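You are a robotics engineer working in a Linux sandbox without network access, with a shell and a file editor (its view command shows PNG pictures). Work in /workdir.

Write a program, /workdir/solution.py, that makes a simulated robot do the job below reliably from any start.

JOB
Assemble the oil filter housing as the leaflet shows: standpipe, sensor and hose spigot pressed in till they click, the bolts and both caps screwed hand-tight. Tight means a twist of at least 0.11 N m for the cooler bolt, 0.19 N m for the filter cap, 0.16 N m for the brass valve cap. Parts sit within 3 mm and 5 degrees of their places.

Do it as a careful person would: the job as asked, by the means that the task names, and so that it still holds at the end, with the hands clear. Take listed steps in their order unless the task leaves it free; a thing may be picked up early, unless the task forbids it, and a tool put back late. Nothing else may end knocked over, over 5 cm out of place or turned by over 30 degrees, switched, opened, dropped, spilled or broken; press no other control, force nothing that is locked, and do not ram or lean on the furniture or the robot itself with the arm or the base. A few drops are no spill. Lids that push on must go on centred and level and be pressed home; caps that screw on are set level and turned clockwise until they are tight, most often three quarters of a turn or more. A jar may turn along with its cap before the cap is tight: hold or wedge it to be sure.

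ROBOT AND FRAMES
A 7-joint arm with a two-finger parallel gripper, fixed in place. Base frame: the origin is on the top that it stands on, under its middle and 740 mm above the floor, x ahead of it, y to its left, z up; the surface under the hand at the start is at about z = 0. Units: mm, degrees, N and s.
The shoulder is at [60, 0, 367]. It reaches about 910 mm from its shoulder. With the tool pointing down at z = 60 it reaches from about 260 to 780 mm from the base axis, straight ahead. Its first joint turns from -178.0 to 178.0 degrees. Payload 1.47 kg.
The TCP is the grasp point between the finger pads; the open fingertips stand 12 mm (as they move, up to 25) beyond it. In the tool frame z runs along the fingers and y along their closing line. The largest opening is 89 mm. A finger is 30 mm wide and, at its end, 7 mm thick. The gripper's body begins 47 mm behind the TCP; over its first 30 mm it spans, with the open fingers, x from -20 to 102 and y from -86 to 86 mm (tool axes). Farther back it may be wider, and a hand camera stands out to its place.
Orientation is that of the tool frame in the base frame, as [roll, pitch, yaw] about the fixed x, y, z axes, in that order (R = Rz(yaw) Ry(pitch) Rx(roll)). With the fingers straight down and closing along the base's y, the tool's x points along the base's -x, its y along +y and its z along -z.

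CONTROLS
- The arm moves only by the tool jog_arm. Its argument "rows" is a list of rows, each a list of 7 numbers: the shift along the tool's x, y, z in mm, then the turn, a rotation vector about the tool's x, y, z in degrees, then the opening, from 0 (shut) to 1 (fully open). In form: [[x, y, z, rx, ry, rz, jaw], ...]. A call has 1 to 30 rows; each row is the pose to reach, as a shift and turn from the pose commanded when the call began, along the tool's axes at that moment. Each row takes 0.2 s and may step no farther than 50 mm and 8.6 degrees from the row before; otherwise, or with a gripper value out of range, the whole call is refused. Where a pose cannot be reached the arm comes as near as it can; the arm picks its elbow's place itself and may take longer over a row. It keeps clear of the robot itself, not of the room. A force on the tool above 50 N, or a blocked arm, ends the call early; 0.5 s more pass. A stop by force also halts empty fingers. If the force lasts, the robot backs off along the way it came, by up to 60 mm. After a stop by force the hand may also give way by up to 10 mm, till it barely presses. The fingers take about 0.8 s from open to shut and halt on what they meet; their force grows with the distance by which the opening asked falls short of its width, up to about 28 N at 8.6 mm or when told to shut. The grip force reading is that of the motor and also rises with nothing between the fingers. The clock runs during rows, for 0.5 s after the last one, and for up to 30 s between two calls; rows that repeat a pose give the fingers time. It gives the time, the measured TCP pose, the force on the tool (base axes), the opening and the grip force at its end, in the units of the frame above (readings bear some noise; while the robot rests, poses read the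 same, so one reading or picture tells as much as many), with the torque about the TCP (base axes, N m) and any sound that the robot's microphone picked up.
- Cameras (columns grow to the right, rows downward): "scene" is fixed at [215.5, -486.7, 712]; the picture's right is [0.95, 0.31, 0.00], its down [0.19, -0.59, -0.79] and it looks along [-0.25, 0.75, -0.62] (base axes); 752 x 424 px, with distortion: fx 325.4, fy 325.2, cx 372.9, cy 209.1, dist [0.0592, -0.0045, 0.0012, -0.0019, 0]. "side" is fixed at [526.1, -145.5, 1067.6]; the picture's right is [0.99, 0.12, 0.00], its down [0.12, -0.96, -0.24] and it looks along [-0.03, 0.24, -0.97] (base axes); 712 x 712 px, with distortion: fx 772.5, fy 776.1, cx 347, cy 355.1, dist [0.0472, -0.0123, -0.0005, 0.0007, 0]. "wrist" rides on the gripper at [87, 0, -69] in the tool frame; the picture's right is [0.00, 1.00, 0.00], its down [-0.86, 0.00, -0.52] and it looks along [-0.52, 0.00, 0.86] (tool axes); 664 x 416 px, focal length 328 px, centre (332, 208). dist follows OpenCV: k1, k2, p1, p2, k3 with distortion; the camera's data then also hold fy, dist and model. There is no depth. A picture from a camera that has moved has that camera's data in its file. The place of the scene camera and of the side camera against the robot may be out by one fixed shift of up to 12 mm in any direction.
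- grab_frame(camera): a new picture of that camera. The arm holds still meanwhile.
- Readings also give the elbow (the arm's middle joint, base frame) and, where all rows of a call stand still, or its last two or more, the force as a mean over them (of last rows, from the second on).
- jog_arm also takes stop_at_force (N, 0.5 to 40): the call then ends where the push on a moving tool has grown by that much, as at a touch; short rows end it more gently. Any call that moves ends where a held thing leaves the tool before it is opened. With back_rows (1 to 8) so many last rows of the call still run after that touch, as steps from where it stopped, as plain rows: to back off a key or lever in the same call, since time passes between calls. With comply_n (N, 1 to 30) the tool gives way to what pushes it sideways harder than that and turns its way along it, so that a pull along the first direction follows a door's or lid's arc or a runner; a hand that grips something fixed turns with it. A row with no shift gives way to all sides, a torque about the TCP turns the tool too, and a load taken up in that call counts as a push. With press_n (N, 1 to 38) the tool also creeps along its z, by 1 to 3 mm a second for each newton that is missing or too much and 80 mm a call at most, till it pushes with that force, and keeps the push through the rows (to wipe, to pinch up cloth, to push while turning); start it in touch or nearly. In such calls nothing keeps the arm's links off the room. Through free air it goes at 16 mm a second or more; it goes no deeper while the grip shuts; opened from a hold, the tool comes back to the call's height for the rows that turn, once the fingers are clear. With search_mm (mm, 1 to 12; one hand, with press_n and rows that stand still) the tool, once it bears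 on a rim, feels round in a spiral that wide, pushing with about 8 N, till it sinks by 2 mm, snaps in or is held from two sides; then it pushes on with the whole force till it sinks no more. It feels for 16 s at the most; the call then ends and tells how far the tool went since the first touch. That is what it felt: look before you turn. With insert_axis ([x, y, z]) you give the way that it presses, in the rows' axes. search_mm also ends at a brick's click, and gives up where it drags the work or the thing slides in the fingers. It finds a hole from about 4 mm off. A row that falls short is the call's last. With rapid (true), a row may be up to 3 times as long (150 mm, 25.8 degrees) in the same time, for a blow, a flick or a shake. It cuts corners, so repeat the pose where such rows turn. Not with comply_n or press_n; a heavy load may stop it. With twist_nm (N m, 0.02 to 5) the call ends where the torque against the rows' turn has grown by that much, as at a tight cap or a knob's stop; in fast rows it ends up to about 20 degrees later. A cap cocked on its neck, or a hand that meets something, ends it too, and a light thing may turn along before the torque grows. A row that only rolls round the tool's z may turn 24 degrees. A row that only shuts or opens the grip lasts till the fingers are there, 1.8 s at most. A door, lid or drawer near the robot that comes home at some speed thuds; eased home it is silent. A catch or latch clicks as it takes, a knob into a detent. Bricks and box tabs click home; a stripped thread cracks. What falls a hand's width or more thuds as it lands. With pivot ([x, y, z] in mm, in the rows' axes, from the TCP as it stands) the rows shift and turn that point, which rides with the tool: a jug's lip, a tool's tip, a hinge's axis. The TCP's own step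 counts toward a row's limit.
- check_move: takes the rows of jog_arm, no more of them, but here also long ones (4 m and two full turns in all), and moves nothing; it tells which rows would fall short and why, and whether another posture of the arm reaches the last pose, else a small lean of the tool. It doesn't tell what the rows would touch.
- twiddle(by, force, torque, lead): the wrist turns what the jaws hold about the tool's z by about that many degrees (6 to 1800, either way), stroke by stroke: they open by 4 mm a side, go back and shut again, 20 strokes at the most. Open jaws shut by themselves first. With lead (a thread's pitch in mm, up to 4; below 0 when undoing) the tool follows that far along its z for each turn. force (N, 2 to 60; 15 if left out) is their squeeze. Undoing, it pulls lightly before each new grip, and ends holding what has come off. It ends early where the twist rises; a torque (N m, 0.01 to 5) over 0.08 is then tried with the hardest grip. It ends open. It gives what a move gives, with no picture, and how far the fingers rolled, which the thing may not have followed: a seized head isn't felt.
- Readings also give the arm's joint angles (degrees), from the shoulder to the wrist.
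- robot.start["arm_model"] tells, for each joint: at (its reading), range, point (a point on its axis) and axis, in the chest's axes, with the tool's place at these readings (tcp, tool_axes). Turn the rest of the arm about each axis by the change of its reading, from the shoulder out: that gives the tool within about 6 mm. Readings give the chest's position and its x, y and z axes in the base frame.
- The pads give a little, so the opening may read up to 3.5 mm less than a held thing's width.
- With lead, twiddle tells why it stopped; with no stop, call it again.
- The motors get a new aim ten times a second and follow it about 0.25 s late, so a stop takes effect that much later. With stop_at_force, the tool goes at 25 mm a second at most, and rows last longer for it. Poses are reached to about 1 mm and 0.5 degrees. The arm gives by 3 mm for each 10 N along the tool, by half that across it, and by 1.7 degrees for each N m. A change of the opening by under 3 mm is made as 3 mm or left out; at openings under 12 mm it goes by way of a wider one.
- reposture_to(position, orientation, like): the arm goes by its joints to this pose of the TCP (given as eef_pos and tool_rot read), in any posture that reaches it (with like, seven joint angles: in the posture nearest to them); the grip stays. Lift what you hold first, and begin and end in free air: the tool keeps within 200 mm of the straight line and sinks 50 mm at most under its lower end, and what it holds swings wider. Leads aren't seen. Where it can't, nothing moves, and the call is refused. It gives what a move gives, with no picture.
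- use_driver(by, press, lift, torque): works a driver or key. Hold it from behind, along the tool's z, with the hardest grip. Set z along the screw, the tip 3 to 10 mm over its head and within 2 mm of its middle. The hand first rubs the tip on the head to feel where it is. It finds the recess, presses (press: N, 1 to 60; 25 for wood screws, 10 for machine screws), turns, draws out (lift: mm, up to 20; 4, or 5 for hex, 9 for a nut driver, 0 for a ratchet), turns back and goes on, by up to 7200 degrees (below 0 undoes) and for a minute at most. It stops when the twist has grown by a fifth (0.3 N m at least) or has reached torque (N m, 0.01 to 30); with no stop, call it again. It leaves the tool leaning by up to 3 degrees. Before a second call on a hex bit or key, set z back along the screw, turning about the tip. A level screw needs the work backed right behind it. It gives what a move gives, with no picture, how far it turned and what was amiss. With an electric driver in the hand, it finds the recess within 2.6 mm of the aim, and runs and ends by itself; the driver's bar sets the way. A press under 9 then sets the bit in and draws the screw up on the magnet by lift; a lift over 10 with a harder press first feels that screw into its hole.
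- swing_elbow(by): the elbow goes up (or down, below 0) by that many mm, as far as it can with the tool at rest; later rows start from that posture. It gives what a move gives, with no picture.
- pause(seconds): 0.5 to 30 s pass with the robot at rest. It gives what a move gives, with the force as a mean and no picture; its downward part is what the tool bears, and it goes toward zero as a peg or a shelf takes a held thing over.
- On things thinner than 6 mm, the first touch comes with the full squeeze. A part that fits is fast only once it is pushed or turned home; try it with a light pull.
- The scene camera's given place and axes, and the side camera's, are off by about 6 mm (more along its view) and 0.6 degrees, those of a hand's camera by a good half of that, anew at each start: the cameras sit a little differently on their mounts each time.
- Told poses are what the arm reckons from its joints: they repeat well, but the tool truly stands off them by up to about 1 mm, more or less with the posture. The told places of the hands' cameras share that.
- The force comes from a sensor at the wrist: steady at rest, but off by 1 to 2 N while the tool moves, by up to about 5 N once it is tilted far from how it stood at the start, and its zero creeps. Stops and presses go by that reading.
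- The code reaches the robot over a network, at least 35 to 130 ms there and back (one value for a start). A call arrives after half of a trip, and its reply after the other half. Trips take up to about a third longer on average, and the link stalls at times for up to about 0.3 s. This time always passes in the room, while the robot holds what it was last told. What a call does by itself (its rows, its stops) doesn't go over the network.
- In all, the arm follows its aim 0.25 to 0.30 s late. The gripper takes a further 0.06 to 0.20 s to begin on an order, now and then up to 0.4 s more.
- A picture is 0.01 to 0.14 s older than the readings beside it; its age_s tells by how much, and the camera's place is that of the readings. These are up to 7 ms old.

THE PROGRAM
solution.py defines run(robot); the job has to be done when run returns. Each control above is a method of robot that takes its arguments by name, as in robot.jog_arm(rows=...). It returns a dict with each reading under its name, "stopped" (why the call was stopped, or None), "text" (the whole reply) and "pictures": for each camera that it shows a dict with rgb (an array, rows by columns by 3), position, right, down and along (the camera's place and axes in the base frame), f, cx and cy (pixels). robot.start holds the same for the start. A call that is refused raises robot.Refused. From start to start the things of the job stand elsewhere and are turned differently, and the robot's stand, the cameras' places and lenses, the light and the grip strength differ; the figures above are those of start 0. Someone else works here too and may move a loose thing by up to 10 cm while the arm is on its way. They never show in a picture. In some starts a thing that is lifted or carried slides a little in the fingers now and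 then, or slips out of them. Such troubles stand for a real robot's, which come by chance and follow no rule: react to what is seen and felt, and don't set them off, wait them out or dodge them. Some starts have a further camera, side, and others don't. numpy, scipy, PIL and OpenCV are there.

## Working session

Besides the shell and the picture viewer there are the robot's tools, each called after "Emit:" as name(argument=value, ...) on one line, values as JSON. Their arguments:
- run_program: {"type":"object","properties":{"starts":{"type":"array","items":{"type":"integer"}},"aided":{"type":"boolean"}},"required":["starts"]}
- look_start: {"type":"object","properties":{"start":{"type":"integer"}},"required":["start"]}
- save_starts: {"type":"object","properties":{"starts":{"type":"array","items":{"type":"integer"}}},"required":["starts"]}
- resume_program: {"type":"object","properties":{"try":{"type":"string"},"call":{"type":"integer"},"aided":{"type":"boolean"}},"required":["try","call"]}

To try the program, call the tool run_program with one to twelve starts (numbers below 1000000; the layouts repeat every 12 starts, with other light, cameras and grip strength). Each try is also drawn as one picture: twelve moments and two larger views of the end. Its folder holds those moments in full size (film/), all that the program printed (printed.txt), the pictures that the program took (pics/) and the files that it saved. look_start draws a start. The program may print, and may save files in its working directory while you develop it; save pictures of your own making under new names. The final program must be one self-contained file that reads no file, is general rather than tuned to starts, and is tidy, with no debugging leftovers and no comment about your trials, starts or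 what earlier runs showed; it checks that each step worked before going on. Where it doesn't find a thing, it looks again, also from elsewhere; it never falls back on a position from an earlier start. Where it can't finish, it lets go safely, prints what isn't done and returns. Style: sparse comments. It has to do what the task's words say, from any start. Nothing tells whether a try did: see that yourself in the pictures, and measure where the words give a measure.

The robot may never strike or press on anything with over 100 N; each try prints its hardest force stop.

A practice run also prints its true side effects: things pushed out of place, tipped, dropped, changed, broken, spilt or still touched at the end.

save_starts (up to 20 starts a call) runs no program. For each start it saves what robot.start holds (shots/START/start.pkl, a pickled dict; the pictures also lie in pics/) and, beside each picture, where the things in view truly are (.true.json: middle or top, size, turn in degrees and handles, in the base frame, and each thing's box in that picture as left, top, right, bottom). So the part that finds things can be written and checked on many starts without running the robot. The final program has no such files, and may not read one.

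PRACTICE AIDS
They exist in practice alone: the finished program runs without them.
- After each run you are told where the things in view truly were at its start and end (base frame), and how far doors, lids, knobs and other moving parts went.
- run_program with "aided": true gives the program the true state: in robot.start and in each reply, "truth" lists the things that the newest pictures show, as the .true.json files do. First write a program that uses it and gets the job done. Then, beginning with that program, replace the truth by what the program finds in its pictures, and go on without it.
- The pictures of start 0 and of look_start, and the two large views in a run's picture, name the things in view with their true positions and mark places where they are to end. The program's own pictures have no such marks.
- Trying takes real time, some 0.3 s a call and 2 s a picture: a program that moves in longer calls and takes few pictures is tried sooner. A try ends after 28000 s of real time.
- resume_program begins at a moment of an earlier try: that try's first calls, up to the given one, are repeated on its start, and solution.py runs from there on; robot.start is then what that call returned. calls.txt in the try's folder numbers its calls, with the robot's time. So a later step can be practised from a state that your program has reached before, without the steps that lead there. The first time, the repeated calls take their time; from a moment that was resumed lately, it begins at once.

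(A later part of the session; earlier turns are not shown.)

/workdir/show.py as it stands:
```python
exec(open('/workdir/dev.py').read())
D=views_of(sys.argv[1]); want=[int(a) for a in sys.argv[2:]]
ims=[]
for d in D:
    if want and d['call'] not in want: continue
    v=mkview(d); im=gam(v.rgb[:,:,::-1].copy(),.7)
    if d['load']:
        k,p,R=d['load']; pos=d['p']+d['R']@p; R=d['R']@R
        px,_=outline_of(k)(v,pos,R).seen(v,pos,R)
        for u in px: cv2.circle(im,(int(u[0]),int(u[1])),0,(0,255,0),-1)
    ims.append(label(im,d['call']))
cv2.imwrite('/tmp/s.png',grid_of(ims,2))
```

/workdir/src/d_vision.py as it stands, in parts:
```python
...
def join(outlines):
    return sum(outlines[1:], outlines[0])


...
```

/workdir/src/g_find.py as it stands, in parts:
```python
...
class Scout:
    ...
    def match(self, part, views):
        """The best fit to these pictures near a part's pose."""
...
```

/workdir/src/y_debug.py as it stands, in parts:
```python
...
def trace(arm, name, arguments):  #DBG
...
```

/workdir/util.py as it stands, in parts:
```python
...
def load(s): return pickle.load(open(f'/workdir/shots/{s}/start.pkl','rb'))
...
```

```bash
cd /workdir && grep -h "50 N\|over 50\|above 50" runs/028_start5[4-7]/trace.txt | cut -c1-250 | head; grep "^##" runs/028_start56/trace.txt | cut -c1-260 | awk '/PLAN cooler/{f=1} f' | head -8;  grep "^##" runs/028_start56/trace.txt | cut -c1-260 | awk '/PLAN brass/{f=1} f' | head -60
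```

```text
703 1675.0 w1603 jog_arm (array([-0.03, -0.01,  2.  ,  0.  ,  0.  ,  0.  ,  0.  ]), 3) {} p [306.4 -70.3  96.1] F [0.3 0.5 0.3] M [-0.07, 0.08, 0.02] gap 0.0 22.5 stopped in row 3: the force on the tool passed its limit at 50 N (the readings are from
706 1678.5 w1606 jog_arm (array([  0.  ,  -0.05, -13.18,   0.  ,   0.  ,   0.  ,   0.  ]), 3) {} p [306.9 -70.7  96.2] F [0.3 0.3 0. ] M [-0.05, 0.06, 0.02] gap 0.0 22.8 stopped in row 3: the force on the tool passed its limit at 50 N (the readings a
764 1755.6 w1622 jog_arm (array([0.04, 0.02, 2.  , 0.  , 0.  , 0.  , 0.  ]), 3) {} p [316.5 116.5  96.9] F [ 0.6 -0.1  1.1] M [-0.07, 0.09, 0.0] gap 0.0 21.7 stopped in row 3: the force on the tool passed its limit at 50 N (the readings are from afte
252 388.5 w522 jog_arm (array([0., 0., 0., 0., 0., 0., 0.]), 3) {} p [372.5 303.   79.2] F [-0.6 -0.6  1.8] M [-0.06, -0.01, 0.0] gap 0.0 22.5 stopped in row 1: the force on the tool passed its limit at 50 N (the readings are from after the stop); th
## [259] PLAN cooler -3.9 lean 0 to [ 0.   0.  43.7] 
## [279] confirm cooler 0.79 [-0.12 -0.4   0.  ] 0.0
## [283] shut 56.8 of 57 28.3 [0.4 0.3 1.5] at [-0.1   0.11 -0.4 ]
## [286] lifted 56.8 [-0.1  0.4 -4.6]
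## [297] in hand [ 1.3 -0.4  0.4 -1.4] [0.16 0.67] [0.51 0.67] <truth [-0.2, 0.0, -10.8] tilt 5>
## [298] inserted cooler short 23.0 foot [ 0.34 -0.17 66.71] [-0.1  0.4 -4.6]
## [300] TROUBLE cooler the part did not go into its seat
## [307] put down 27.3 [373.04 375.05  52.11] 0.38703954948394403
## [821] PLAN brass cap -4.1 lean 12 to [-89. -68.  50.] 
## [826] confirm brass cap 0.68 [ 0.42 -0.49 -0.  ] 0.0
## [830] shut 25.8 of 26 28.4 [-0.4 -0.3  2.2] at [-0.08  0.06 -0.1 ]
## [833] lifted 25.8 [-0.1  0.4 -1.3]
## [838] in hand [1.  0.1 0.3 2.7] [0.27 0.33] [0.46 0.36] <truth [0.3, 0.9, -0.9] tilt 1>
## [840] inserted brass cap short 4.7 foot [-88.49 -67.33  54.7 ] [-0.1  0.   0.3]
## [850] screw grip 25.8 [-2.5 -0.4  0.2] arc 360 [104.4   0.2  -9.1 168.6  -0.4  11.2 -14.5]
## [851] twiddle 1070.0 None [ 34.4 271.9  84.3] [-0.1  0.3 -0.4] [-0.07, -0.03, -0.01] 39.4 162.4
## [852] twiddle 0.0 the force on the tool passed its limit at 70 N (the readings are from after the stop); the commanded pose is now the measured one [ 33.3 273.   84.4] [-0.8 -0.3  4.2] [-0.28, 0.09, -0.04] 25.2 -3.4
## [853] twiddle 0.0 the force on the tool passed its limit at 52 N (the readings are from after the stop); the commanded pose is now the measured one [ 34.  272.3  87.1] [  0.1   4.8 -14.2] [0.04, -0.01, -0.02] 25.2 -7.5
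## [854] twiddle 0.0 the force on the tool passed its limit at 58 N (the readings are from after the stop); the commanded pose is now the measured one [ 33.4 273.   84.9] [-0.6 -0.7  6.3] [-0.39, 0.22, -0.04] 25.2 -3.5
## [855] twiddle 0.0 the force on the tool passed its limit at 64 N (the readings are from after the stop); the commanded pose is now the measured one [ 33.3 273.3  84.9] [  0.2   6.3 -20.5] [0.11, 0.05, -0.02] 25.2 -3.9
## [856] twiddle 0.0 the force on the tool passed its limit at 58 N (the readings are from after the stop); the commanded pose is now the measured one [ 33.3 273.3  84.9] [  0.1   6.9 -21.1] [0.07, 0.02, -0.03] 25.2 -3.8
## [859] TROUBLE brass cap the part did not screw down
## [866] screw grip 25.5 [-2.6 -0.1 -0.3] arc 360 [104.3   0.1  -9.  168.6  -0.4  11.4 -14.4]
## [867] twiddle 386.0 the twist at the wrist rose to the torque asked for [ 34.5 271.1  91.1] [ 0.2  0.4 -0.4] [-0.09, 0.0, -0.01] 39.4 19.2
## [871] top 0.2
## [873] FITTED brass cap <truth [-0.7, -0.1, 0.0] tilt 0> t 2084.0
## [873] PLAN filter -3.4 lean 24 to [-145.   -0.   48.] 
## [878] confirm filter 0.86 [-0.14  1.49 -0.  ] 0.0
## [882] shut 46.9 of 47 27.1 [ 0.1  0.5 -0.2] at [0.33 0.17 0.47]
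## [885] lifted 46.9 [-0.4  0.6 -0.6]
## [890] in hand [-0.5 -0.1  0.1 -1.5] [0.74 0.7 ] [0.76 0.7 ] <truth [-0.7, -1.2, 0.5] tilt 0>
## [893] inserted filter short 0.4 foot [-144.15    0.69   48.38] [-2.   3.7  0.9]
## [905] top 0.1
## [907] bear 120.1:6/1 120.0:11/2 
## [910] FITTED filter <truth [-1.0, -0.0, 0.0] tilt 0> t 2147.7
## [915] inspected filter cap 0.87 [-1.51  1.58 -0.01] rise -4 <truth [-0.4, -0.9, 0.4] tilt 94>
## [915] PLAN filter cap 2.3 lean 83 to [-145.   -0.   73.] 
## [920] confirm filter cap 0.92 [-0.54  0.07 -0.01] 0.4
## [924] shut 57.5 of 58.5 27.8 [ 0.   0.6 -0.1] at [-0.15 -0.15 -0.1 ]
## [927] lifted 57.5 [-0.2  0.7 -1.2]
## [933] in hand [-0.9 -0.1 -0.5 -1.5] [0.41 0.17] [0.5  0.17] <truth [0.0, -0.2, -0.0] tilt 0>
## [936] inserted filter cap short 0.4 foot [-145.54    0.64   73.34] [0.5 2.2 4.8]
## [947] screw grip 34.7 [0.4 1.8 0.2] arc 90 [  1.6  46.3 103.2 157.6 -59.3  54.8 -15.4]
## [948] twiddle 90.0 None [-53.2 278.9 165.4] [ 0.   0.2 -0.5] [-0.04, -0.03, 0.0] 51.7 63.4
## [950] twiddle 90.0 None [-53.3 278.6 165.3] [ 0.1  0.3 -0.3] [-0.07, -0.01, -0.01] 54.4 63.6
## [952] twiddle 90.0 None [-53.3 278.5 164.3] [ 0.   0.4 -0.3] [-0.08, -0.03, 0.0] 51.3 63.6
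## [954] twiddle 90.0 None [-53.3 278.6 163.7] [ 0.   0.2 -0.3] [-0.05, -0.03, -0.01] 54.4 63.1
## [956] twiddle 90.0 None [-53.2 278.6 162.8] [ 0.1  0.3 -0.5] [-0.06, -0.01, -0.01] 50.7 63.5
## [958] twiddle 90.0 None [-53.5 278.1 163.4] [-0.1  0.2 -0.5] [-0.05, -0.04, 0.0] 54.4 63.3
## [960] twiddle 90.0 None [-53.4 278.5 162.3] [-0.1  0.2 -0.2] [-0.05, -0.03, 0.0] 50.3 63.1
## [962] twiddle 90.0 None [-52.9 278.7 161.4] [-0.2  0.2 -0.5] [-0.06, -0.05, -0.01] 54.7 63.3
## [964] twiddle 90.0 None [-53.1 278.8 161.2] [-0.2  0.2 -0.4] [-0.05, -0.04, -0.01] 50.0 63.1
## [966] twiddle 90.0 None [-53.5 278.2 160.9] [ 0.   0.2 -0.4] [-0.05, -0.02, 0.0] 54.7 62.6
## [968] twiddle 90.0 None [-53.  278.8 159.8] [ 0.   0.2 -0.4] [-0.05, -0.02, 0.0] 49.6 63.1
## [970] twiddle 61.0 the twist at the wrist rose to the torque asked for [-53.1 279.6 159.3] [-0.3  0.3 -0.6] [-0.06, -0.06, -0.01] 55.1 55.9
## [976] top 0.2
## [979] FITTED filter cap <truth [-1.0, -0.0, 0.0] tilt 0> t 2370.7
## [981] END cpu 93 t 2374.6 pictures 78
```

```bash
cd /workdir && python3 - <<'EOF'
import re
def show(run,a,b):
    for l in open(f'runs/{run}/trace.txt'):
        m=re.match(r'(## \[)?(\d+)',l)
        if m and a<=int(m[2])<=b: print(re.sub(r'\s+',' ',l)[:230])
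show('028_start54',696,708); print(); show('028_start55',760,766); print(); show('028_start57',243,255); print(); show('028_start50',778,783)
EOF
cat > tr.py <<'EOF'
import re,sys,glob
run=glob.glob(f'/workdir/runs/{sys.argv[1]}*')[0]; a,b=int(sys.argv[2]),int(sys.argv[3])
for l in open(f'{run}/trace.txt'):
    m=re.match(r'(## \[)?(\d+)',l)
    if m and a<=int(m[2])<=b: print(re.sub(r'\s+',' ',l).replace('array','').replace('the force on the tool passed its limit','LIMIT')[:int(sys.argv[4]) if len(sys.argv)>4 else 220])
EOF
```

```text
696 1664.1 w1598 repostu dev 1 {} p [305.8 -70.4 154.9] F [0.6 0.1 0.1] M [-0.02, 0.09, 0.01] gap 0.0 22.9 
697 1665.0 w1598 jog_arm (array([ 0., 0., -0., 0., -0., -0., 0.]), 1) {} p [306.1 -70.4 154.9] F [0.5 0.1 0. ] M [-0.02, 0.08, 0.01] gap 0.0 22.5 mean force: [0.47, 0.16, 0.06] 
698 1666.2 w1599 jog_arm (array([0., 0., 0., 0., 0., 0., 0.]), 3) {} p [306. -70.4 154.9] F [0.5 0.3 0. ] M [-0.04, 0.08, 0.01] gap 0.0 22.8 mean force: [0.47, 0.19, 0.05] 
699 1669.0 w1600 jog_arm (array([ 0., -0., 49., 0., 0., 0., 0.]), 11) {'stop_at_force': 5.0} p [305.7 -70.3 106.3] F [0.4 0.3 0. ] M [-0.05, 0.07, 0.01] gap 0.0 22.9 
700 1671.5 w1601 jog_arm (array([ 0. , -0. , 13.5, 0. , 0. , 0. , 0. ]), 15) {'stop_at_force': 3.0} p [306.5 -70.5 99.7] F [0.5 0. 0.1] M [-0.01, 0.08, 0.01] gap 0.0 22.6 stopped in row 9: the force on the tool changed by as much 
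## [700] top 3.4 
701 1672.7 w1602 jog_arm (array([ 0.05, -0. , 2. , 0. , 0. , 0. , 0. ]), 3) {} p [306.3 -70.3 99.1] F [0.3 0.1 3.6] M [0.02, 0.07, 0.01] gap 0.0 22.4 mean force: [0.22, 0.06, 3.52] 
702 1673.9 w1603 jog_arm (array([ 0.02, -0.01, 2. , 0. , 0. , 0. , 0. ]), 3) {} p [307.3 -70.6 97.9] F [-0.2 0.2 5.5] M [0.01, 0.06, 0.02] gap 0.0 22.1 mean force: [-0.15, 0.2, 5.58] 
703 1675.0 w1603 jog_arm (array([-0.03, -0.01, 2. , 0. , 0. , 0. , 0. ]), 3) {} p [306.4 -70.3 96.1] F [0.3 0.5 0.3] M [-0.07, 0.08, 0.02] gap 0.0 22.5 stopped in row 3: the force on the tool passed its limit at 50 N (the readings
704 1676.3 w1604 jog_arm (array([ 0.02, -0.05, 2. , 0. , 0. , 0. , 0. ]), 3) {} p [307.2 -70.7 96.1] F [-0.6 0.5 5.1] M [-0.02, 0.12, 0.02] gap 0.0 22.3 mean force: [-0.69, 0.63, 5.5] 
705 1677.5 w1605 jog_arm (array([-0.07, -0.03, 2. , 0. , 0. , 0. , 0. ]), 3) {} p [307.3 -70.7 96.1] F [-2.9 1.1 10. ] M [0.0, 0.15, 0.03] gap 0.0 21.8 mean force: [-2.81, 1.19, 10.03] 
## [705] bear 74.8:4/0 73.6:6/0 71.8:0/1! 71.8:5/1 71.8:10/3 
706 1678.5 w1606 jog_arm (array([ 0. , -0.05, -13.18, 0. , 0. , 0. , 0. ]), 3) {} p [306.9 -70.7 96.2] F [0.3 0.3 0. ] M [-0.05, 0.06, 0.02] gap 0.0 22.8 stopped in row 3: the force on the tool passed its limit at 50 N (the readin
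707 1679.6 w1607 jog_arm (array([ -0.61, -0.5 , -29.07, 0. , 0. , 0. , 0. ]), 2) {} p [306.5 -70.5 125.6] F [0.5 0.1 0.1] M [-0.03, 0.08, 0.01] gap 0.0 22.4 
708 1680.6 w1607 jog_arm (array([ 0. , -0.1, -30. , 0. , 0. , 0. , 0. ]), 2) {} p [306. -70.4 156.1] F [0.3 0.2 0.2] M [-0.04, 0.06, 0.01] gap 0.0 23.1 
## [708] FITTED piston <truth [0.1, 0.4, 0.0] tilt 0> t 1680.6 
## [708] PLAN spring -1.7 lean 12 to [-89. -68. 64.] 

760 1749.4 w1618 jog_arm (array([ 0., -0., 49., 0., 0., 0., 0.]), 11) {'stop_at_force': 5.0} p [316. 116.8 106.6] F [0.5 0.3 0.1] M [-0.08, 0.07, -0.01] gap 0.0 22.8 
761 1752.0 w1619 jog_arm (array([ 0. , -0. , 13.5, 0. , 0. , 0. , 0. ]), 15) {'stop_at_force': 3.0} p [316.7 117.3 99.4] F [0.4 0.3 0.1] M [-0.07, 0.08, 0.0] gap 0.0 22.8 stopped in row 10: the force on the tool changed by as much
## [761] top 3.1 
762 1753.2 w1620 jog_arm (array([0.06, 0.01, 2. , 0. , 0. , 0. , 0. ]), 3) {} p [316.5 116.8 98.7] F [0.3 0. 2.9] M [-0.05, 0.07, 0.0] gap 0.0 22.0 mean force: [0.19, 0.17, 2.63] 
763 1754.4 w1621 jog_arm (array([0.03, 0.02, 2. , 0. , 0. , 0. , 0. ]), 3) {} p [316.9 116.7 97.4] F [0.3 0.1 4.8] M [-0.07, 0.1, -0.01] gap 0.0 22.6 mean force: [0.19, 0.19, 4.72] 
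764 1755.6 w1622 jog_arm (array([0.04, 0.02, 2. , 0. , 0. , 0. , 0. ]), 3) {} p [316.5 116.5 96.9] F [ 0.6 -0.1 1.1] M [-0.07, 0.09, 0.0] gap 0.0 21.7 stopped in row 3: the force on the tool passed its limit at 50 N (the readings 
765 1756.8 w1623 jog_arm (array([0.05, 0.05, 2. , 0. , 0. , 0. , 0. ]), 3) {} p [316.9 116.9 96.8] F [-1.5 -1. 7.2] M [-0.08, 0.13, -0.01] gap 0.0 21.6 mean force: [-1.38, -0.62, 7.01] 
766 1758.1 w1625 jog_arm (array([-0.17, -0.02, 2. , 0. , 0. , 0. , 0. ]), 3) {} p [317.3 117. 96.7] F [-3.1 -1.1 13.9] M [-0.1, 0.18, -0.01] gap 0.0 22.0 mean force: [-3.02, -1.05, 13.8] 
## [766] bear 74.4:3/0 73.1:5/0 72.6:1/1! 72.5:7/2 72.4:14/3 

243 376.9 w507 jog_arm (array([0.03, 0.4 , 1.2 , 0. , 0. , 0. , 0. ]), 3) {} p [374. 304.8 75.1] F [-2.4 -3.4 16.3] M [-0.18, 0.01, 0.0] gap 12.2 28.3 mean force: [-2.3, -3.54, 16.35] 
244 378.1 w508 jog_arm (array([0.11, 0.4 , 1.2 , 0. , 0. , 0. , 0. ]), 3) {} p [374. 304.8 74.9] F [-3.4 -3.4 20.1] M [-0.17, 0.06, 0.01] gap 12.2 28.0 mean force: [-3.42, -3.46, 20.07] 
245 379.3 w510 jog_arm (array([0.04, 0.48, 1.2 , 0. , 0. , 0. , 0. ]), 3) {} p [374. 305.2 74.3] F [-2.5 -3.7 20.6] M [-0.16, 0.03, 0.01] gap 12.2 27.7 mean force: [-2.64, -3.79, 20.66] 
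246 380.5 w514 jog_arm (array([0.12, 0.43, 1.2 , 0. , 0. , 0. , 0. ]), 3) {} p [373.9 305.2 73.8] F [-2.3 -2.5 20.4] M [-0.13, 0.03, 0.01] gap 12.2 28.4 mean force: [-2.49, -2.68, 20.55] 
247 381.8 w515 jog_arm (array([0.05, 0.34, 1.2 , 0. , 0. , 0. , 0. ]), 3) {} p [373.5 305.5 72. ] F [-2.4 -2.5 20.3] M [-0.13, 0.03, 0.0] gap 12.2 27.7 mean force: [-2.29, -2.47, 20.5] 
248 383.0 w517 jog_arm (array([0.04, 0.35, 1.2 , 0. , 0. , 0. , 0. ]), 3) {} p [373.6 305.5 71.7] F [-2.1 -2.1 19.8] M [-0.15, 0.03, 0.0] gap 12.2 27.9 mean force: [-2.19, -2.36, 20.08] 
249 384.2 w518 jog_arm (array([0.03, 0.3 , 1.2 , 0. , 0. , 0. , 0. ]), 3) {} p [373.1 305.6 70.3] F [-1.9 -0.6 19.6] M [-0.13, 0.03, 0.01] gap 12.2 27.7 mean force: [-1.92, -0.95, 20.2] 
## [249] bear 51.2:5/3 51.2:10/5 51.1:13/5 51.0:15/5 50.3:16/4 50.2:16/4 50.0:20/5 49.4:21/4 48.9:20/3 47.1:20/3 46.8:20/3 45.4:20/2 
250 386.0 w520 jog_arm (array([0. , 0. , 0. , 0. , 0. , 0. , 0.28]), 3) {} p [373. 305.7 70.1] F [0.1 0.2 0.2] M [-0.04, 0.02, 0.0] gap 24.3 0.1 mean force: [0.08, 0.04, 0.24] 
251 387.4 w521 jog_arm (array([ 0.53, 0.27, -16.7 , 0. , 0. , 0. , 0.28]), 3) {} p [370.6 300.7 76.4] F [ 1.6 1.1 -0.7] M [-0.03, -0.05, -0.01] gap 25.0 0.9 
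252 388.5 w522 jog_arm (array([0., 0., 0., 0., 0., 0., 0.]), 3) {} p [372.5 303. 79.2] F [-0.6 -0.6 1.8] M [-0.06, -0.01, 0.0] gap 0.0 22.5 stopped in row 1: the force on the tool passed its limit at 50 N (the readings are from af
253 389.8 w523 jog_arm (array([-1.03, -1.76, 6.45, 0. , 0. , 0. , 0. ]), 8) {'stop_at_force': 3.0} p [373.1 303.6 79.1] F [-0.4 0.2 0.9] M [-0.04, 0.01, 0.01] gap 0.0 22.6 stopped in row 4: the force on the tool changed by as much
## [253] top 2.8 
254 390.7 w524 jog_arm (array([-0.01, -0.05, -5. , 0. , 0. , 0. , 0. ]), 1) {} p [373. 303.1 83.6] F [0. 0.2 0.1] M [-0.03, 0.0, 0.01] gap 0.0 22.5 
255 392.3 w525 jog_arm (array([0. , 0. , 0. , 0. , 0. , 0. , 0.28]), 3) {} p [373. 303.1 83.6] F [0.1 0.1 0. ] M [-0.02, 0.03, 0.01] gap 25.0 0.1 mean force: [0.09, 0.19, 0.01] 

778 1858.0 w1735 jog_arm (array([0.33, 0.49, 1.18, 0. , 0. , 0. , 0. ]), 3) {} p [693.7 115. 143.1] F [-5.2 -0.9 38.5] M [0.02, 0.46, -0.01] gap 0.0 21.9 mean force: [-5.2, -0.93, 38.58] 
779 1859.3 w1736 jog_arm (array([0.28, 0.48, 1.19, 0. , 0. , 0. , 0. ]), 3) {} p [693.8 115. 143.1] F [-5.2 -1. 40. ] M [0.02, 0.49, 0.0] gap 0.0 21.9 mean force: [-5.27, -0.97, 39.92] 
## [779] bear 119.2:3/1 119.2:6/1 119.1:8/1 119.2:10/1 119.1:12/1 118.9:14/1 119.0:15/1 119.0:16/1 119.1:19/2 119.1:20/2 119.1:22/3 119.1:23/3 119.1:24/3 119.1:27/4 119.1:28/4 119.0:29/4 119.0:30/4 119.0:32/4 119.1:33/5 119.0:35/5
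780 1860.6 w1737 jog_arm (array([ -0.19, -0.31, -13.87, 0. , 0. , 0. , 0. ]), 3) {} p [689.1 114.7 142.1] F [-2.5 0.8 22.6] M [0.07, 0.3, 0.0] gap 0.0 21.8 heard: snap 
781 1861.7 w1738 jog_arm (array([ -0.28, -0.45, -19.99, 0. , 0. , 0. , 0. ]), 2) {} p [683.7 112.5 144.4] F [ 1.1 -0.5 0.2] M [0.1, 0.18, 0.0] gap 0.0 22.6 
782 1863.0 w1739 jog_arm (array([ -4.53, -7.17, -56.85, 0. , 0. , 0. , 0. ]), 3) {} p [691.8 114.3 201. ] F [ 1.3 -0.3 0. ] M [0.08, 0.2, 0.0] gap 0.0 23.3 
## [782] TROUBLE standpipe the part did not go home 
783 1864.7 w1740 repostu dev 0 {} p [687.5 70.4 200.1] F [ 0.6 -0.2 0.4] M [0.04, 0.09, 0.03] gap 0.0 22.2 
```

```bash
cd /workdir && for s in 48 49 50 52 53 54 55 58; do grep "^##" runs/028_start$s/trace.txt | awk '/inserted brass/{f=1} /FITTED brass/{f=0} f' | grep "twiddle\|screw grip" | sed 's/the twist at the wrist rose to the torque asked for/TIGHT/' | cut -c1-130; done; python3 tr.py 028_start56 846 853 260
```

```text
## [830] screw grip 25.6 [-1.3  1.1  0.4] arc 360 [ 18.9   7.6   1.8 157.5  -0.9  15.2 -18.4]
## [831] twiddle 1080.0 None [367.3 116.9  88.6] [-0.2 -0.9 -0.2] [0.14, -0.1, -0.01] 38.9 145.5
## [832] twiddle 350.0 TIGHT [366.3 116.2  88. ] [ 0.1 -0.5 -0.4] [0.1, -0.05, -0.03] 39.6 91.3
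## [905] screw grip 25.8 [0.1 0.6 0.7] arc 360 [-50.4   5.   -8.3 161.7   3.2  13.2 -21.8]
## [906] twiddle 1080.0 None [ 217.  -265.9   87.6] [0.  0.  0.4] [0.0, 0.01, 0.0] 39.1 135.4
## [907] twiddle 350.0 TIGHT [ 216.5 -266.3   85.8] [0.2 0.2 0.6] [-0.03, 0.03, 0.0] 38.8 77.2
## [1033] screw grip 26.0 [ 2.1 -1.2  0. ] arc 360 [ 14.6  43.6   3.6  94.8  -3.7  41.8 -20.1]
## [1034] twiddle 1080.0 None [633.9 182.9  89.3] [1.1 0.2 0.3] [0.03, 0.17, 0.0] 39.1 141.2
## [1035] twiddle 329.0 TIGHT [634.1 182.2  88. ] [1.  0.1 0.1] [0.05, 0.17, -0.01] 39.7 96.4
## [1308] screw grip 26.1 [ 1.8 -2.2  0.9] arc 360 [ 28.6  10.    0.2 153.8  -0.1  16.  -21.2]
## [1309] twiddle 1080.0 None [365.  167.4  86.4] [ 0.2 -0.7  0.7] [0.1, 0.02, 0.01] 39.4 143.8
## [1310] twiddle 348.0 TIGHT [365.4 168.4  85.2] [ 0.1 -0.5  0.3] [0.07, 0.01, 0.03] 39.8 95.2
## [760] screw grip 25.7 [ 0.9 -0.9 -0.8] arc 360 [ 36.7   3.9   9.  163.3  -3.5  12.8 -10.7]
## [761] twiddle 1070.0 None [266.3 217.4  87. ] [ 0.3 -0.6 -1.1] [0.08, 0.06, 0.0] 38.9 155.2
## [762] twiddle 310.0 TIGHT [265.6 217.1  85.7] [ 0.5 -0.7 -1. ] [0.09, 0.11, -0.01] 38.9 97.8
## [766] screw grip 25.5 [0.4 2.2 0.7] arc 360 [-21.9  -2.3   6.6 171.6   2.1  10.7 -27.6]
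## [767] twiddle 1080.0 None [306.  -69.7  89.2] [0.6 0.3 0.1] [-0.04, 0.09, 0.01] 38.9 153.0
## [768] twiddle 309.0 TIGHT [306.1 -69.7  87.3] [ 0.4 -0.2  0. ] [0.03, 0.07, 0.01] 38.9 92.6
## [826] screw grip 25.3 [ 1.6 -1.5  0.3] arc 360 [ 17.4   1.5   6.8 166.8  -1.4  11.9 -14.6]
## [827] twiddle 1070.0 None [316.2 116.6  87.6] [ 0.4  0.1 -0.2] [-0.05, 0.07, -0.01] 38.7 153.8
## [828] twiddle 311.0 TIGHT [316.4 115.4  85.4] [ 0.3  0.3 -0.2] [-0.08, 0.06, -0.01] 38.7 98.2
## [960] screw grip 25.3 [-1.3  0.8 -0.3] arc 60 [  96.2   18.5  -42.3  147.8 -144.8  -22.   -17.7]
## [961] twiddle 60.0 None [165.6 217.   91.6] [-0.8  0.5 -0.8] [-0.05, -0.11, 0.0] 38.7 25.2
## [963] twiddle 60.0 None [166.1 216.9  91.7] [-0.7  0.7 -0.7] [-0.07, -0.1, 0.01] 38.7 26.1
## [965] twiddle 60.0 None [166.4 217.2  91.3] [-0.5  0.8 -0.9] [-0.08, -0.06, 0.01] 38.7 26.3
## [967] twiddle 60.0 None [166.1 216.8  90.9] [-1.1  0.6 -0.9] [-0.05, -0.16, 0.0] 38.7 26.5
## [969] twiddle 60.0 None [165.7 217.   90.9] [-1.   0.6 -0.8] [-0.05, -0.14, 0.01] 38.7 26.8
## [971] twiddle 60.0 None [166.3 216.8  90.7] [-0.9  0.8 -0.6] [-0.09, -0.13, 0.0] 38.7 27.5
## [973] twiddle 60.0 None [165.8 217.1  90.6] [-1.   0.7 -1. ] [-0.07, -0.14, 0.01] 38.7 28.1
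## [975] twiddle 60.0 None [165.8 216.9  90.3] [-0.6  0.8 -1.2] [-0.08, -0.09, 0.0] 38.7 28.2
## [977] twiddle 60.0 None [166.  216.8  90.2] [-0.8  1.  -0.9] [-0.1, -0.11, -0.01] 38.7 28.0
## [979] twiddle 60.0 None [166.  216.9  89.4] [-0.8  1.  -1.1] [-0.1, -0.11, 0.0] 38.7 27.9
## [981] twiddle 60.0 None [166.3 216.9  89.5] [-0.8  0.8 -1.1] [-0.07, -0.11, 0.01] 38.7 28.2
## [983] twiddle 60.0 None [166. 217.  89.] [-0.7  0.8 -1. ] [-0.08, -0.1, 0.01] 38.7 28.5
## [985] twiddle 60.0 None [166.3 216.8  89. ] [-0.9  0.9 -0.9] [-0.09, -0.13, 0.0] 38.7 28.7
## [987] twiddle 60.0 None [165.7 217.   89. ] [-0.7  0.9 -0.7] [-0.09, -0.11, 0.01] 38.7 28.1
## [989] twiddle 60.0 None [165.6 217.1  88.7] [-0.8  0.7 -0.5] [-0.07, -0.11, 0.0] 38.7 28.4
## [991] twiddle 60.0 None [166.4 216.9  88.5] [-0.8  0.9 -1. ] [-0.1, -0.11, 0.01] 38.7 28.6
## [993] twiddle 60.0 None [165.7 217.1  88.1] [-0.7  0.9 -0.9] [-0.1, -0.1, 0.0] 38.7 28.8
## [995] twiddle 60.0 None [165.9 217.   88.2] [-0.7  1.  -0.8] [-0.1, -0.09, 0.0] 38.7 28.4
## [997] twiddle 60.0 None [166.1 216.9  88.1] [-0.8  1.2 -0.6] [-0.13, -0.11, 0.0] 38.7 28.8
## [999] twiddle 60.0 None [165.7 216.9  87.8] [-0.6  1.1 -0.9] [-0.12, -0.07, 0.0] 38.7 28.6
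## [1001] twiddle 60.0 None [166.2 216.8  87.6] [-1.   1.3 -0.6] [-0.16, -0.14, 0.0] 38.7 28.3
## [1003] twiddle 60.0 None [165.7 217.1  87.3] [-0.8  1.2 -0.6] [-0.13, -0.12, 0.0] 38.7 29.0
## [1005] twiddle 60.0 None [165.8 216.9  87.3] [-0.7  1.3 -0.7] [-0.15, -0.11, 0.0] 38.7 28.7
## [1007] twiddle 40.0 TIGHT [166.4 217.2  86.9] [-0.8  1.1 -0.7] [-0.12, -0.12, 0.0] 38.7 -0.8
846 1933.2 w1757 repostu dev 3 {} p [ 35.7 271.1 153.2] F [ 0.2 0.4 -0.6] M [-0.06, 0.01, -0.01] gap 38.4 0.0 
847 1934.1 w1758 jog_arm (([-0. , -0. , -0. , 0. , -0. , -0. , 0.43]), 1) {} p [ 35.6 270.9 153.3] F [ 0.1 0.2 -0.4] M [-0.05, 0.0, -0.02] gap 38.4 0.0 mean force: [0.16, 0.29, -0.41] 
848 1937.1 w1759 jog_arm (([ 0. , -0. , 51. , 0. , 0. , 0. , 0.43]), 12) {'stop_at_force': 7.0} p [ 35.7 270.8 102.1] F [ 0. 0.3 -0.4] M [-0.06, -0.02, -0.02] gap 38.4 0.1 
849 1938.8 w1759 jog_arm (([ 0. , -0. , 10. , 0. , 0. , 0. , 0.43]), 5) {'stop_at_force': 5.0} p [ 35.2 271.3 92.4] F [ 0. 0.5 -0.2] M [-0.08, 0.0, 0.0] gap 38.4 0.1 
850 1940.4 w1761 jog_arm (([0., 0., 0., 0., 0., 0., 0.]), 3) {} p [ 34.7 270.7 92.3] F [-2.5 -0.4 0.2] M [-0.08, 0.0, 0.0] gap 25.8 27.9 mean force: [-1.77, -0.04, 0.0] 
## [850] screw grip 25.8 [-2.5 -0.4 0.2] arc 360 [104.4 0.2 -9.1 168.6 -0.4 11.2 -14.5] 
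851 2004.0 w1803 twiddle {'by': 1080, 'force': 15, 'torque': 0.23, 'lead': 1.5} p [ 34.4 271.9 84.3] F [-0.1 0.3 -0.4] M [-0.07, -0.03, -0.01] gap 39.4 0.1 mean force: [-0.06, -1.27, 3.83] | fingers rolled: 1070.0 | strokes: 7 
## [851] twiddle 1070.0 None [ 34.4 271.9 84.3] [-0.1 0.3 -0.4] [-0.07, -0.03, -0.01] 39.4 162.4 
852 2014.0 w1809 twiddle {'by': 1080, 'force': 15, 'torque': 0.23, 'lead': 1.5} p [ 33.3 273. 84.4] F [-0.8 -0.3 4.2] M [-0.28, 0.09, -0.04] gap 25.2 27.8 LIMIT at 70 N (the readings are from after the stop); the commanded pose is n mean force: [-1.08, 0.88, 0
## [852] twiddle 0.0 LIMIT at 70 N (the readings are from after the stop); the commanded pose is now the measured one [ 33.3 273. 84.4] [-0.8 -0.3 4.2] [-0.28, 0.09, -0.04] 25.2 -3.4 
853 2015.8 w1812 twiddle {'by': 1080, 'force': 15, 'torque': 0.23, 'lead': 1.5} p [ 34. 272.3 87.1] F [ 0.1 4.8 -14.2] M [0.04, -0.01, -0.02] gap 25.2 28.0 LIMIT at 52 N (the readings are from after the stop); the commanded pose is n mean force: [0.21, -0.26, 
## [853] twiddle 0.0 LIMIT at 52 N (the readings are from after the stop); the commanded pose is now the measured one [ 34. 272.3 87.1] [ 0.1 4.8 -14.2] [0.04, -0.01, -0.02] 25.2 -7.5 
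```

```bash
cd /workdir && grep "^##" runs/028_start52/trace.txt | grep -v "seat bolt" | cut -c1-170 | awk '/DRAG/{f=1} f' | head -70
```

```text
## [799] DRAG bolt [67.5  32.69  0.  ] 1.0
## [805] confirm bolt 0.59 [-1.    0.35  0.  ] 2.9
## [809] pressing 8.8 [ 0.1 -0.4  3.6]
## [810] dragged None [ 0.7 -0.3  0.2]
## [819] examined bolt 0.73 0.62 [501.66 169.2   58.7 ]
## [826] examined bolt 0.8 0.8 [502.41 397.87   7.28]
## [826] found bolt 0.8 2 [502.41 397.87   7.28] <truth [1.6, -1.9, -0.3] tilt 75>
## [826] SNATCH bolt 2.5 width 16.0 32.0 [ 5.77 -1.16 21.31]
## [831] confirm bolt 0.8 [ 0.05 -0.77 -0.  ] 0.5
## [835] TROUBLE bolt the fingers met something on the way down
## [840] inspected bolt 0.85 [-0.54 -0.29 -0.2 ] rise 14 <truth [2.1, -1.4, -0.1] tilt 75>
## [840] SNATCH bolt 2.3 width 16.0 32.0 [13.79 -1.34 21.13]
## [847] confirm bolt 0.77 [-0.15 -0.01 -0.  ] 0.5
## [851] TROUBLE bolt the fingers met something on the way down
## [856] inspected bolt 0.85 [ 0.34  0.31 -0.01] rise 14 <truth [1.9, -2.7, -0.1] tilt 75>
## [856] SNATCH bolt 2.7 width 16.0 32.0 [13.32 -1.19 24.03]
## [863] confirm bolt 0.79 [-0.13 -0.52 -0.  ] 0.3
## [867] TROUBLE bolt the fingers met something on the way down
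## [872] inspected bolt 0.85 [-0.21  0.29  0.04] rise 13 <truth [2.1, -2.7, -0.1] tilt 75>
## [872] SNATCH bolt 2.4 width 16.0 32.0 [18.16  0.02 20.49]
## [879] confirm bolt 0.84 [ 0.21 -0.51 -0.  ] 0.4
## [883] TROUBLE bolt the fingers met something on the way down
## [888] inspected bolt 0.88 [ 0.23  0.08 -0.06] rise 14 <truth [1.8, -2.5, -0.0] tilt 75>
## [888] DRAG bolt [  0.72 -29.99   0.  ] 0.1
## [894] confirm bolt 0.81 [ 0.02  0.26 -0.  ] 0.2
## [898] pressing 5.7 [0.6 0.5 3.1]
## [899] dragged None [0.4 1.4 4.3]
## [909] examined bolt 0.85 0.81 [500.43 369.25   7.28]
## [909] found bolt 0.81 2 [500.43 369.25   7.28] <truth [1.6, -2.3, -0.3] tilt 75>
## [909] PLAN bolt 3.1 lean 83 to [ 66. -28.  44.] 
## [913] confirm bolt 0.79 [-0.45 -0.23  0.  ] 1.4
## [917] TROUBLE bolt the fingers met something on the way down
## [922] inspected bolt 0.82 [-0.3  -0.56  0.27] rise 9 <truth [2.2, -1.8, -0.5] tilt 75>
## [922] PLAN bolt 6.1 lean 90 to [ 66. -28.  44.] 
## [926] confirm bolt 0.75 [0.34 1.47 0.  ] 3.0
## [931] TROUBLE bolt the fingers met something on the way down
## [936] inspected bolt 0.86 [-0.08 -0.07  0.03] rise 8 <truth [2.2, -1.9, -0.6] tilt 75>
## [936] SNATCH bolt 2.5 width 31.0 47.0 [ 1.61  0.48 20.01]
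## [941] confirm bolt 0.88 [ 0.67  0.18 -0.  ] 5.4
## [945] shut 31.2 of 31.0 28.1 [0.5 0.2 0.4] at [-0.08  0.09  0.51]
## [948] lifted 31.2 [0.7 0.2 0.8]
## [957] put down 0.4 [435.4    0.91   8.84] 4.559655902458569
## [961] inspected bolt 0.87 [ 1.43  1.18 -1.1 ] rise 13 <truth [0.2, -2.1, -0.1] tilt 75>
## [961] PLAN bolt 2.4 lean 83 to [ 66. -28.  44.] 
## [965] confirm bolt 0.83 [-0.24  0.76  0.  ] 1.8
## [969] shut 14.4 of 14 28.2 [0.3 0.2 1. ] at [ 0.27  0.23 -0.24]
## [972] lifted 14.4 [ 0.6 -0.1  0.6]
## [979] in hand [-0.5  0.4 -0.1  2.6] [0.86 0.36] [0.97 0.35] <truth [0.3, -1.1, -0.7] tilt 1>
## [981] inserted bolt short 0.9 foot [ 66.92 -27.89  44.95] [4.4 1.9 0.6]
## [992] screw grip 12.9 [0.6 1.3 1.1] arc 360 [ 36.5  30.5 -11.9 119.9  12.1  30.9  -4.3]
## [993] twiddle 1080.0 None [520.2 208.5  85.1] [0.6 0.3 1.1] [-0.04, 0.1, 0.0] 19.9 160.8
## [994] twiddle 1036.0 the twist at the wrist rose to the torque asked for [520.3 208.4  81.6] [0.7 0.4 0.8] [-0.06, 0.1, 0.02] 19.9 115.9
## [998] top 0.4
## [1001] FITTED bolt <truth [1.0, -1.2, 0.0] tilt 0> t 2168.3
## [1008] inspected sensor 0.21 [ 3.68 -3.27 -0.  ] rise -7 <truth [-17.0, 90.5, -0.3] tilt 96>
## [1010] seat sensor 0.36 [ 0.67  1.43 -0.  ]
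## [1010] found sensor 0.92 1 [427.34 403.13  11.25] <truth [0.7, -2.1, -0.3] tilt 96>
## [1015] inspected sensor 0.89 [-0.58 -0.06 -0.01] rise -7 <truth [1.2, -2.1, -0.2] tilt 96>
## [1015] SNATCH sensor 2.1 width 43.0 59.0 [-3.22  1.01 14.52]
## [1020] confirm sensor 0.91 [ 0.19  0.05 -0.  ] 1.2
## [1024] shut 42.5 of 43.0 28.0 [0.3 0.  1. ] at [-0.53  0.07  0.04]
## [1027] lifted 42.5 [0.4 0.5 0.2]
## [1036] put down 0.0 [435.12   1.36  11.74] 5.219191407259595
## [1041] inspected sensor 0.85 [-0.81 -0.21 -0.  ] rise -7 <truth [0.7, -1.1, -0.3] tilt 96>
## [1041] PLAN sensor 5.2 lean 83 to [-19. -68.  31.] 
## [1045] confirm sensor 0.79 [ 0.5   0.38 -0.  ] 0.3
## [1049] shut 17.6 of 17.6 27.9 [0.1 0.5 0.8] at [ 0.29  0.33 -0.33]
## [1052] lifted 17.6 [0.2 0.2 0.2]
## [1058] in hand [-0.4  0.3 -0.1  1.8] [0.43 0.3 ] [0.56 0.3 ] <truth [0.2, -0.9, -0.7] tilt 1>
## [1060] inserted sensor short 1.4 foot [-18.01 -68.31  32.39] [ 1.2 -1.   1.1]
```

```bash
cd /workdir && python3 tr.py 028_start52 828 835 330; python3 tr.py 028_start52 913 917 330; python3 show.py 028_start52 831 913
```

```text
828 1752.8 w1686 repostu dev 0 {} p [505.8 389.4 119.6] F [ 0.5 -0.1 0.2] M [0.03, 0.06, 0.01] gap 61.2 0.1 
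829 1754.8 w1687 repostu dev 0 {} p [501.6 403.2 112.7] F [ 0.9 -0.4 0. ] M [0.05, 0.13, 0.02] gap 61.2 0.0 
830 1755.7 w1687 jog_arm (([ 0. , -0. , -0. , 0. , -0. , 0. , 0.7]), 1) {} p [501.6 403.1 113.1] F [ 0.8 -0.1 -0.2] M [0.01, 0.12, 0.01] gap 61.2 0.1 mean force: [0.72, -0.14, -0.05] 
831 picture 107 wrist 
## [831] confirm bolt 0.8 [ 0.05 -0.77 -0. ] 0.5 
832 1757.2 w1688 jog_arm (([ 0.17, -0.01, 0. , -0.02, -0.01, 0.12, 0.36]), 4) {} p [501.7 403.1 113. ] F [ 0.6 -0.3 0.1] M [0.04, 0.1, 0.01] gap 32.4 0.1 mean force: [0.74, -0.14, -0.05] 
833 1761.2 w1690 jog_arm (([ 2.08, -1.59, 75.85, 0. , 0. , 0. , 0.36]), 17) {'stop_at_force': 7.0} p [502.9 404.4 46.7] F [ 0.9 -0.4 1.3] M [0.03, 0.18, 0.01] gap 32.4 0.3 stopped in row 17: the force on the tool changed by as much as was asked; the commanded pose now lies on the r 
834 1762.2 w1691 jog_arm (([ -0.83, 0.59, -27.98, 0. , 0. , 0. , 0.36]), 2) {} p [502.4 404.2 74.2] F [ 0.3 -0.1 0.2] M [0.02, 0.05, 0.01] gap 32.4 0.2 
835 1763.2 w1691 jog_arm (([ -1.13, 0.79, -37.92, 0. , 0. , 0. , 0.36]), 2) {} p [501.9 404.3 112.3] F [ 0.9 -0.2 -0.2] M [0.02, 0.15, 0.01] gap 32.4 0.1 
## [835] TROUBLE bolt the fingers met something on the way down 
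913 picture 123 wrist 
## [913] confirm bolt 0.79 [-0.45 -0.23 0. ] 1.4 
914 1895.3 w1765 jog_arm (([ 0.06, -0.71, 0.01, -0.11, 0.01, -0.91, 0.34]), 4) {} p [502.8 389.9 112.7] F [ 0.8 -0.5 0.1] M [0.07, 0.11, 0.03] gap 30.0 0.1 mean force: [0.71, -0.58, 0.1] 
915 1899.3 w1766 jog_arm (([-5.84, -0.24, 75.67, 0. , 0. , 0. , 0.34]), 17) {'stop_at_force': 7.0} p [505.5 390. 43.4] F [ 1. -0.2 0.2] M [0.03, 0.15, 0.02] gap 30.0 0.1 stopped in row 17: the force on the tool changed by as much as was asked; the commanded pose now lies on the r 
916 1900.5 w1767 jog_arm (([ 2.44, 0.05, -31.03, 0. , 0. , 0. , 0.34]), 3) {} p [505.4 390. 74.8] F [ 0.6 -0.5 0.4] M [0.08, 0.09, 0.02] gap 30.0 0.2 
917 1901.7 w1767 jog_arm (([ 2.98, 0.07, -37.83, 0. , 0. , 0. , 0.34]), 2) {} p [505.6 390.4 112.6] F [ 1. -0.3 0. ] M [0.05, 0.15, 0.02] gap 30.0 0.0 
## [917] TROUBLE bolt the fingers met something on the way down Traceback (most recent call last):
  File "/workdir/show.py", line 2, in <module>
    D=views_of(sys.argv[1]); want=[int(a) for a in sys.argv[2:]]
  File "<string>", line 9, in views_of
FileNotFoundError: [Errno 2] No such file or directory: '028_start52/views.pkl'
```

```bash
cd /workdir && cat show.py dev.py | cut -c1-220; python3 show.py runs/028_start52 831 913
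```

```text
exec(open('/workdir/dev.py').read())
D=views_of(sys.argv[1]); want=[int(a) for a in sys.argv[2:]]
ims=[]
for d in D:
    if want and d['call'] not in want: continue
    v=mkview(d); im=gam(v.rgb[:,:,::-1].copy(),.7)
    if d['load']:
        k,p,R=d['load']; pos=d['p']+d['R']@p; R=d['R']@R
        px,_=outline_of(k)(v,pos,R).seen(v,pos,R)
        for u in px: cv2.circle(im,(int(u[0]),int(u[1])),0,(0,255,0),-1)
    ims.append(label(im,d['call']))
cv2.imwrite('/tmp/s.png',grid_of(ims,2))
import glob,pickle,time,os,json,sys
for _f in sorted(glob.glob('/workdir/src/[a-x]*.py')): exec(compile(open(_f).read(),_f,'exec'))
from util import mosaic,gam,truth,load,rackpose
np.set_printoptions(precision=2,suppress=True,linewidth=170)
def say(*a): print(*a)
def rundir(r): return glob.glob(f'/workdir/runs/{int(r):03d}_*')[0] if str(r).isdigit() else r
def views_of(r):
    out=[]
    with open(rundir(r)+'/views.pkl','rb') as f:
        while True:
            try: d=pickle.load(f)
            except EOFError: break
            d['picture']['rgb']=cv2.imdecode(d['picture']['rgb'],1); out.append(d)
    return out
def mkview(d,mount=None):
    a=Arm.__new__(Arm); a.mount=d['mount'] if mount is None else mount; a.p,a.R,a.gap=d['p'],d['R'],d['gap']
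    v=a.make_view(d['picture'],d['camera']); v.d=d; return v
def mkworld(d):
    w=World(); w.housing,w.rack,w.leaflet=[p and Place(*p) for p in d['places']]
    for k,p,R,f in d['parts']:
        w.parts.append(Part(k,p,R)); w.parts[-1].fitted=f
    return w
def crop(view,centre,size=120,scale=3,marks=(),g=.75):
    c=view.project(centre); M=np.array([[scale,0,scale*(size/2-c[0])],[0,scale,scale*(size/2-c[1])]])
    im=gam(cv2.warpAffine(view.rgb[:,:,::-1].copy(),M,(int(size*scale),)*2,flags=cv2.INTER_CUBIC),g)
    for px,col in marks:
        for u in px@M[:,:2].T+M[:,2]: cv2.circle(im,(int(u[0]*8),int(u[1]*8)),6,col,-1,cv2.LINE_AA,3)
    return im
SURVEY={int(r.split('start')[1]):r for r in sorted(glob.glob('/workdir/runs/009_*')+glob.glob('/workdir/runs/010_*'))}
def grid_of(ims,n):
    ims=list(ims)+[np.zeros_like(ims[0])]*(-len(ims)%n)
    return np.vstack([np.hstack(ims[i:i+n]) for i in range(0,len(ims),n)])
def label(im,t):
    cv2.putText(im,str(t),(3,14),0,.45,(0,255,255),1,cv2.LINE_AA); return im
def off_truth(*a): return ''
```

View /tmp/s.png

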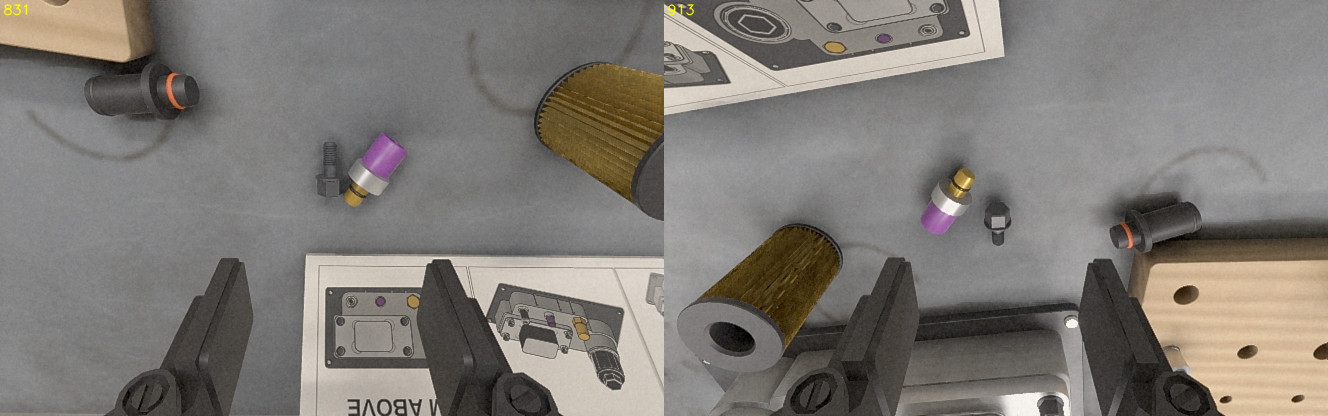

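```bash
cd /workdir && cat > t_end.py <<'EOF'
import glob,pickle,sys
for run in sorted(glob.glob(f'runs/{sys.argv[1]}*')):
    last={}
    with open(run+'/views.pkl','rb') as f:
        try:
            while True:
                e=pickle.load(f)
                for t in e['truth'] or []:
                    if 'bolt' not in t['name'] and 'seal' not in t['name']: last[t['name']]=t
        except EOFError: pass
    print(run[-3:],' '.join(f"{k.split()[-1][:5]}:{t['centre'][2]:.0f}/{t.get('tilt')}" for k,t in last.items()))
print(t)
EOF
python3 t_end.py 028; for s in 48 49 50 52 53 54 55 58; do grep "^##" runs/028_start$s/trace.txt | awk '/inserted filter cap/{f=1} f' | grep "twiddle" | sed 's/the twist at the wrist rose to the torque asked for/TIGHT/' | cut -c1-62 | tr '\n' ' '; echo; done; ls runs/028_start48; grep -h "FITTED spring\|FITTED piston" runs/028*/trace.txt | cut -c1-70
```

```text
t48 coole:68/0 filte:84/0 pisto:58/1 sprin:74/1 stand:76/0 cap:172/0 cap:66/0 senso:51/0
t49 coole:68/0 filte:84/0 pisto:58/0 sprin:74/0 stand:76/0 cap:171/0 cap:66/0 senso:51/0
t50 coole:68/0 filte:84/0 pisto:58/5 sprin:74/5 stand:76/0 cap:173/0 cap:66/0 senso:51/0
t51 coole:68/0 filte:36/0 pisto:35/0 sprin:31/0 stand:13/95 cap:31/94 cap:48/0 senso:19/96
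t52 coole:68/0 filte:84/0 pisto:58/2 sprin:74/2 stand:76/0 cap:171/0 cap:66/0 senso:51/0
t53 coole:68/0 filte:84/0 pisto:58/3 sprin:74/3 stand:76/0 cap:172/0 cap:66/0 senso:51/0
t54 coole:68/0 filte:84/0 pisto:58/0 sprin:74/0 stand:76/0 cap:173/1 cap:66/0 senso:51/0
t55 coole:68/0 filte:84/0 pisto:58/0 sprin:74/0 stand:76/0 cap:172/0 cap:66/0 senso:51/0
t56 coole:68/0 filte:84/0 pisto:58/0 sprin:74/0 stand:76/0 cap:172/0 cap:66/0 senso:51/0
t57 coole:68/0 filte:36/0 pisto:35/0 sprin:31/0 stand:13/95 cap:31/94 cap:48/0 senso:11/96
t58 coole:68/0 filte:84/0 pisto:58/0 sprin:74/0 stand:76/0 cap:173/0 cap:66/0 senso:51/0
t59 coole:24/0 filte:36/0 pisto:35/0 sprin:31/0 stand:13/95 cap:31/94 cap:48/0 senso:11/96
{'name': 'oil pressure sensor', 'centre': [761.0, 27.0, 11.0], 'size': [22.0, 22.0, 42.0], 'yaw': -55.0, 'tilt': 96, 'foot_top_z': [-2.0, 25.0]}
## [913] twiddle 1080.0 None [310.6 184.5 157.9] [-0.1 -0.6 -0 ## [914] twiddle 1.0 TIGHT [310.5 184.6 158.3] [-0.1 -0.8  0.  
## [990] twiddle 1034.0 TIGHT [ 285.1 -209.9  157.3] [-0.2  0. 
## [1113] twiddle 1034.0 TIGHT [690.1 114.7 158.8] [1.5 0.2 0. 
## [1391] twiddle 1028.0 TIGHT [309.5 235.4 156.1] [-0.3 -0.3  
## [851] twiddle 1035.0 TIGHT [209.8 285.2 157.7] [-0.1 -0.9 - 
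## [849] twiddle 1029.0 TIGHT [315.   17.9 158.4] [ 0.6 -0.1   
## [908] twiddle 1032.0 TIGHT [260.3 184.7 158.3] [ 0.7  0.4 - 
## [1098] twiddle 1034.0 TIGHT [109.9 285.2 158.6] [-1.1  1.5  
calls.txt
film
film.png
pics
printed.txt
solution.py
state.pkl
trace.txt
views.pkl
## [772] FITTED piston <truth [-0.9, 1.9, 0.0] tilt 6> t 1807.7
## [800] FITTED spring <truth [-1.3, 0.5, 0.5] tilt 1> t 1851.8
## [846] FITTED piston <truth [-0.0, -0.2, 0.0] tilt 5> t 1881.7
## [873] FITTED spring <truth [-0.1, -0.2, 0.5] tilt 0> t 1922.1
## [972] FITTED piston <truth [0.6, 0.3, 0.0] tilt 2> t 2127.1
## [1002] FITTED spring <truth [0.7, -0.5, 0.5] tilt 5> t 2185.7
## [1252] FITTED piston <truth [1.1, -1.7, 0.0] tilt 2> t 2543.7
## [1279] FITTED spring <truth [0.9, -2.1, 0.5] tilt 2> t 2579.6
## [704] FITTED piston <truth [0.9, 0.0, 0.0] tilt 5> t 1709.9
## [731] FITTED spring <truth [0.2, -0.7, 0.5] tilt 3> t 1747.9
## [708] FITTED piston <truth [0.1, 0.4, 0.0] tilt 0> t 1680.6
## [736] FITTED spring <truth [-0.6, 0.5, 0.5] tilt 0> t 1720.3
## [769] FITTED piston <truth [0.9, 0.4, 0.0] tilt 5> t 1761.4
## [797] FITTED spring <truth [-0.5, -0.1, 0.5] tilt 0> t 1803.3
## [792] FITTED piston <truth [-1.7, -0.1, 0.0] tilt 3> t 1847.8
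## [821] FITTED spring <truth [-0.2, -0.4, 0.5] tilt 0> t 1893.9
## [900] FITTED piston <truth [-0.0, 0.2, 0.0] tilt 1> t 1974.4
## [928] FITTED spring <truth [0.3, -0.2, 0.5] tilt 0> t 2014.3
```

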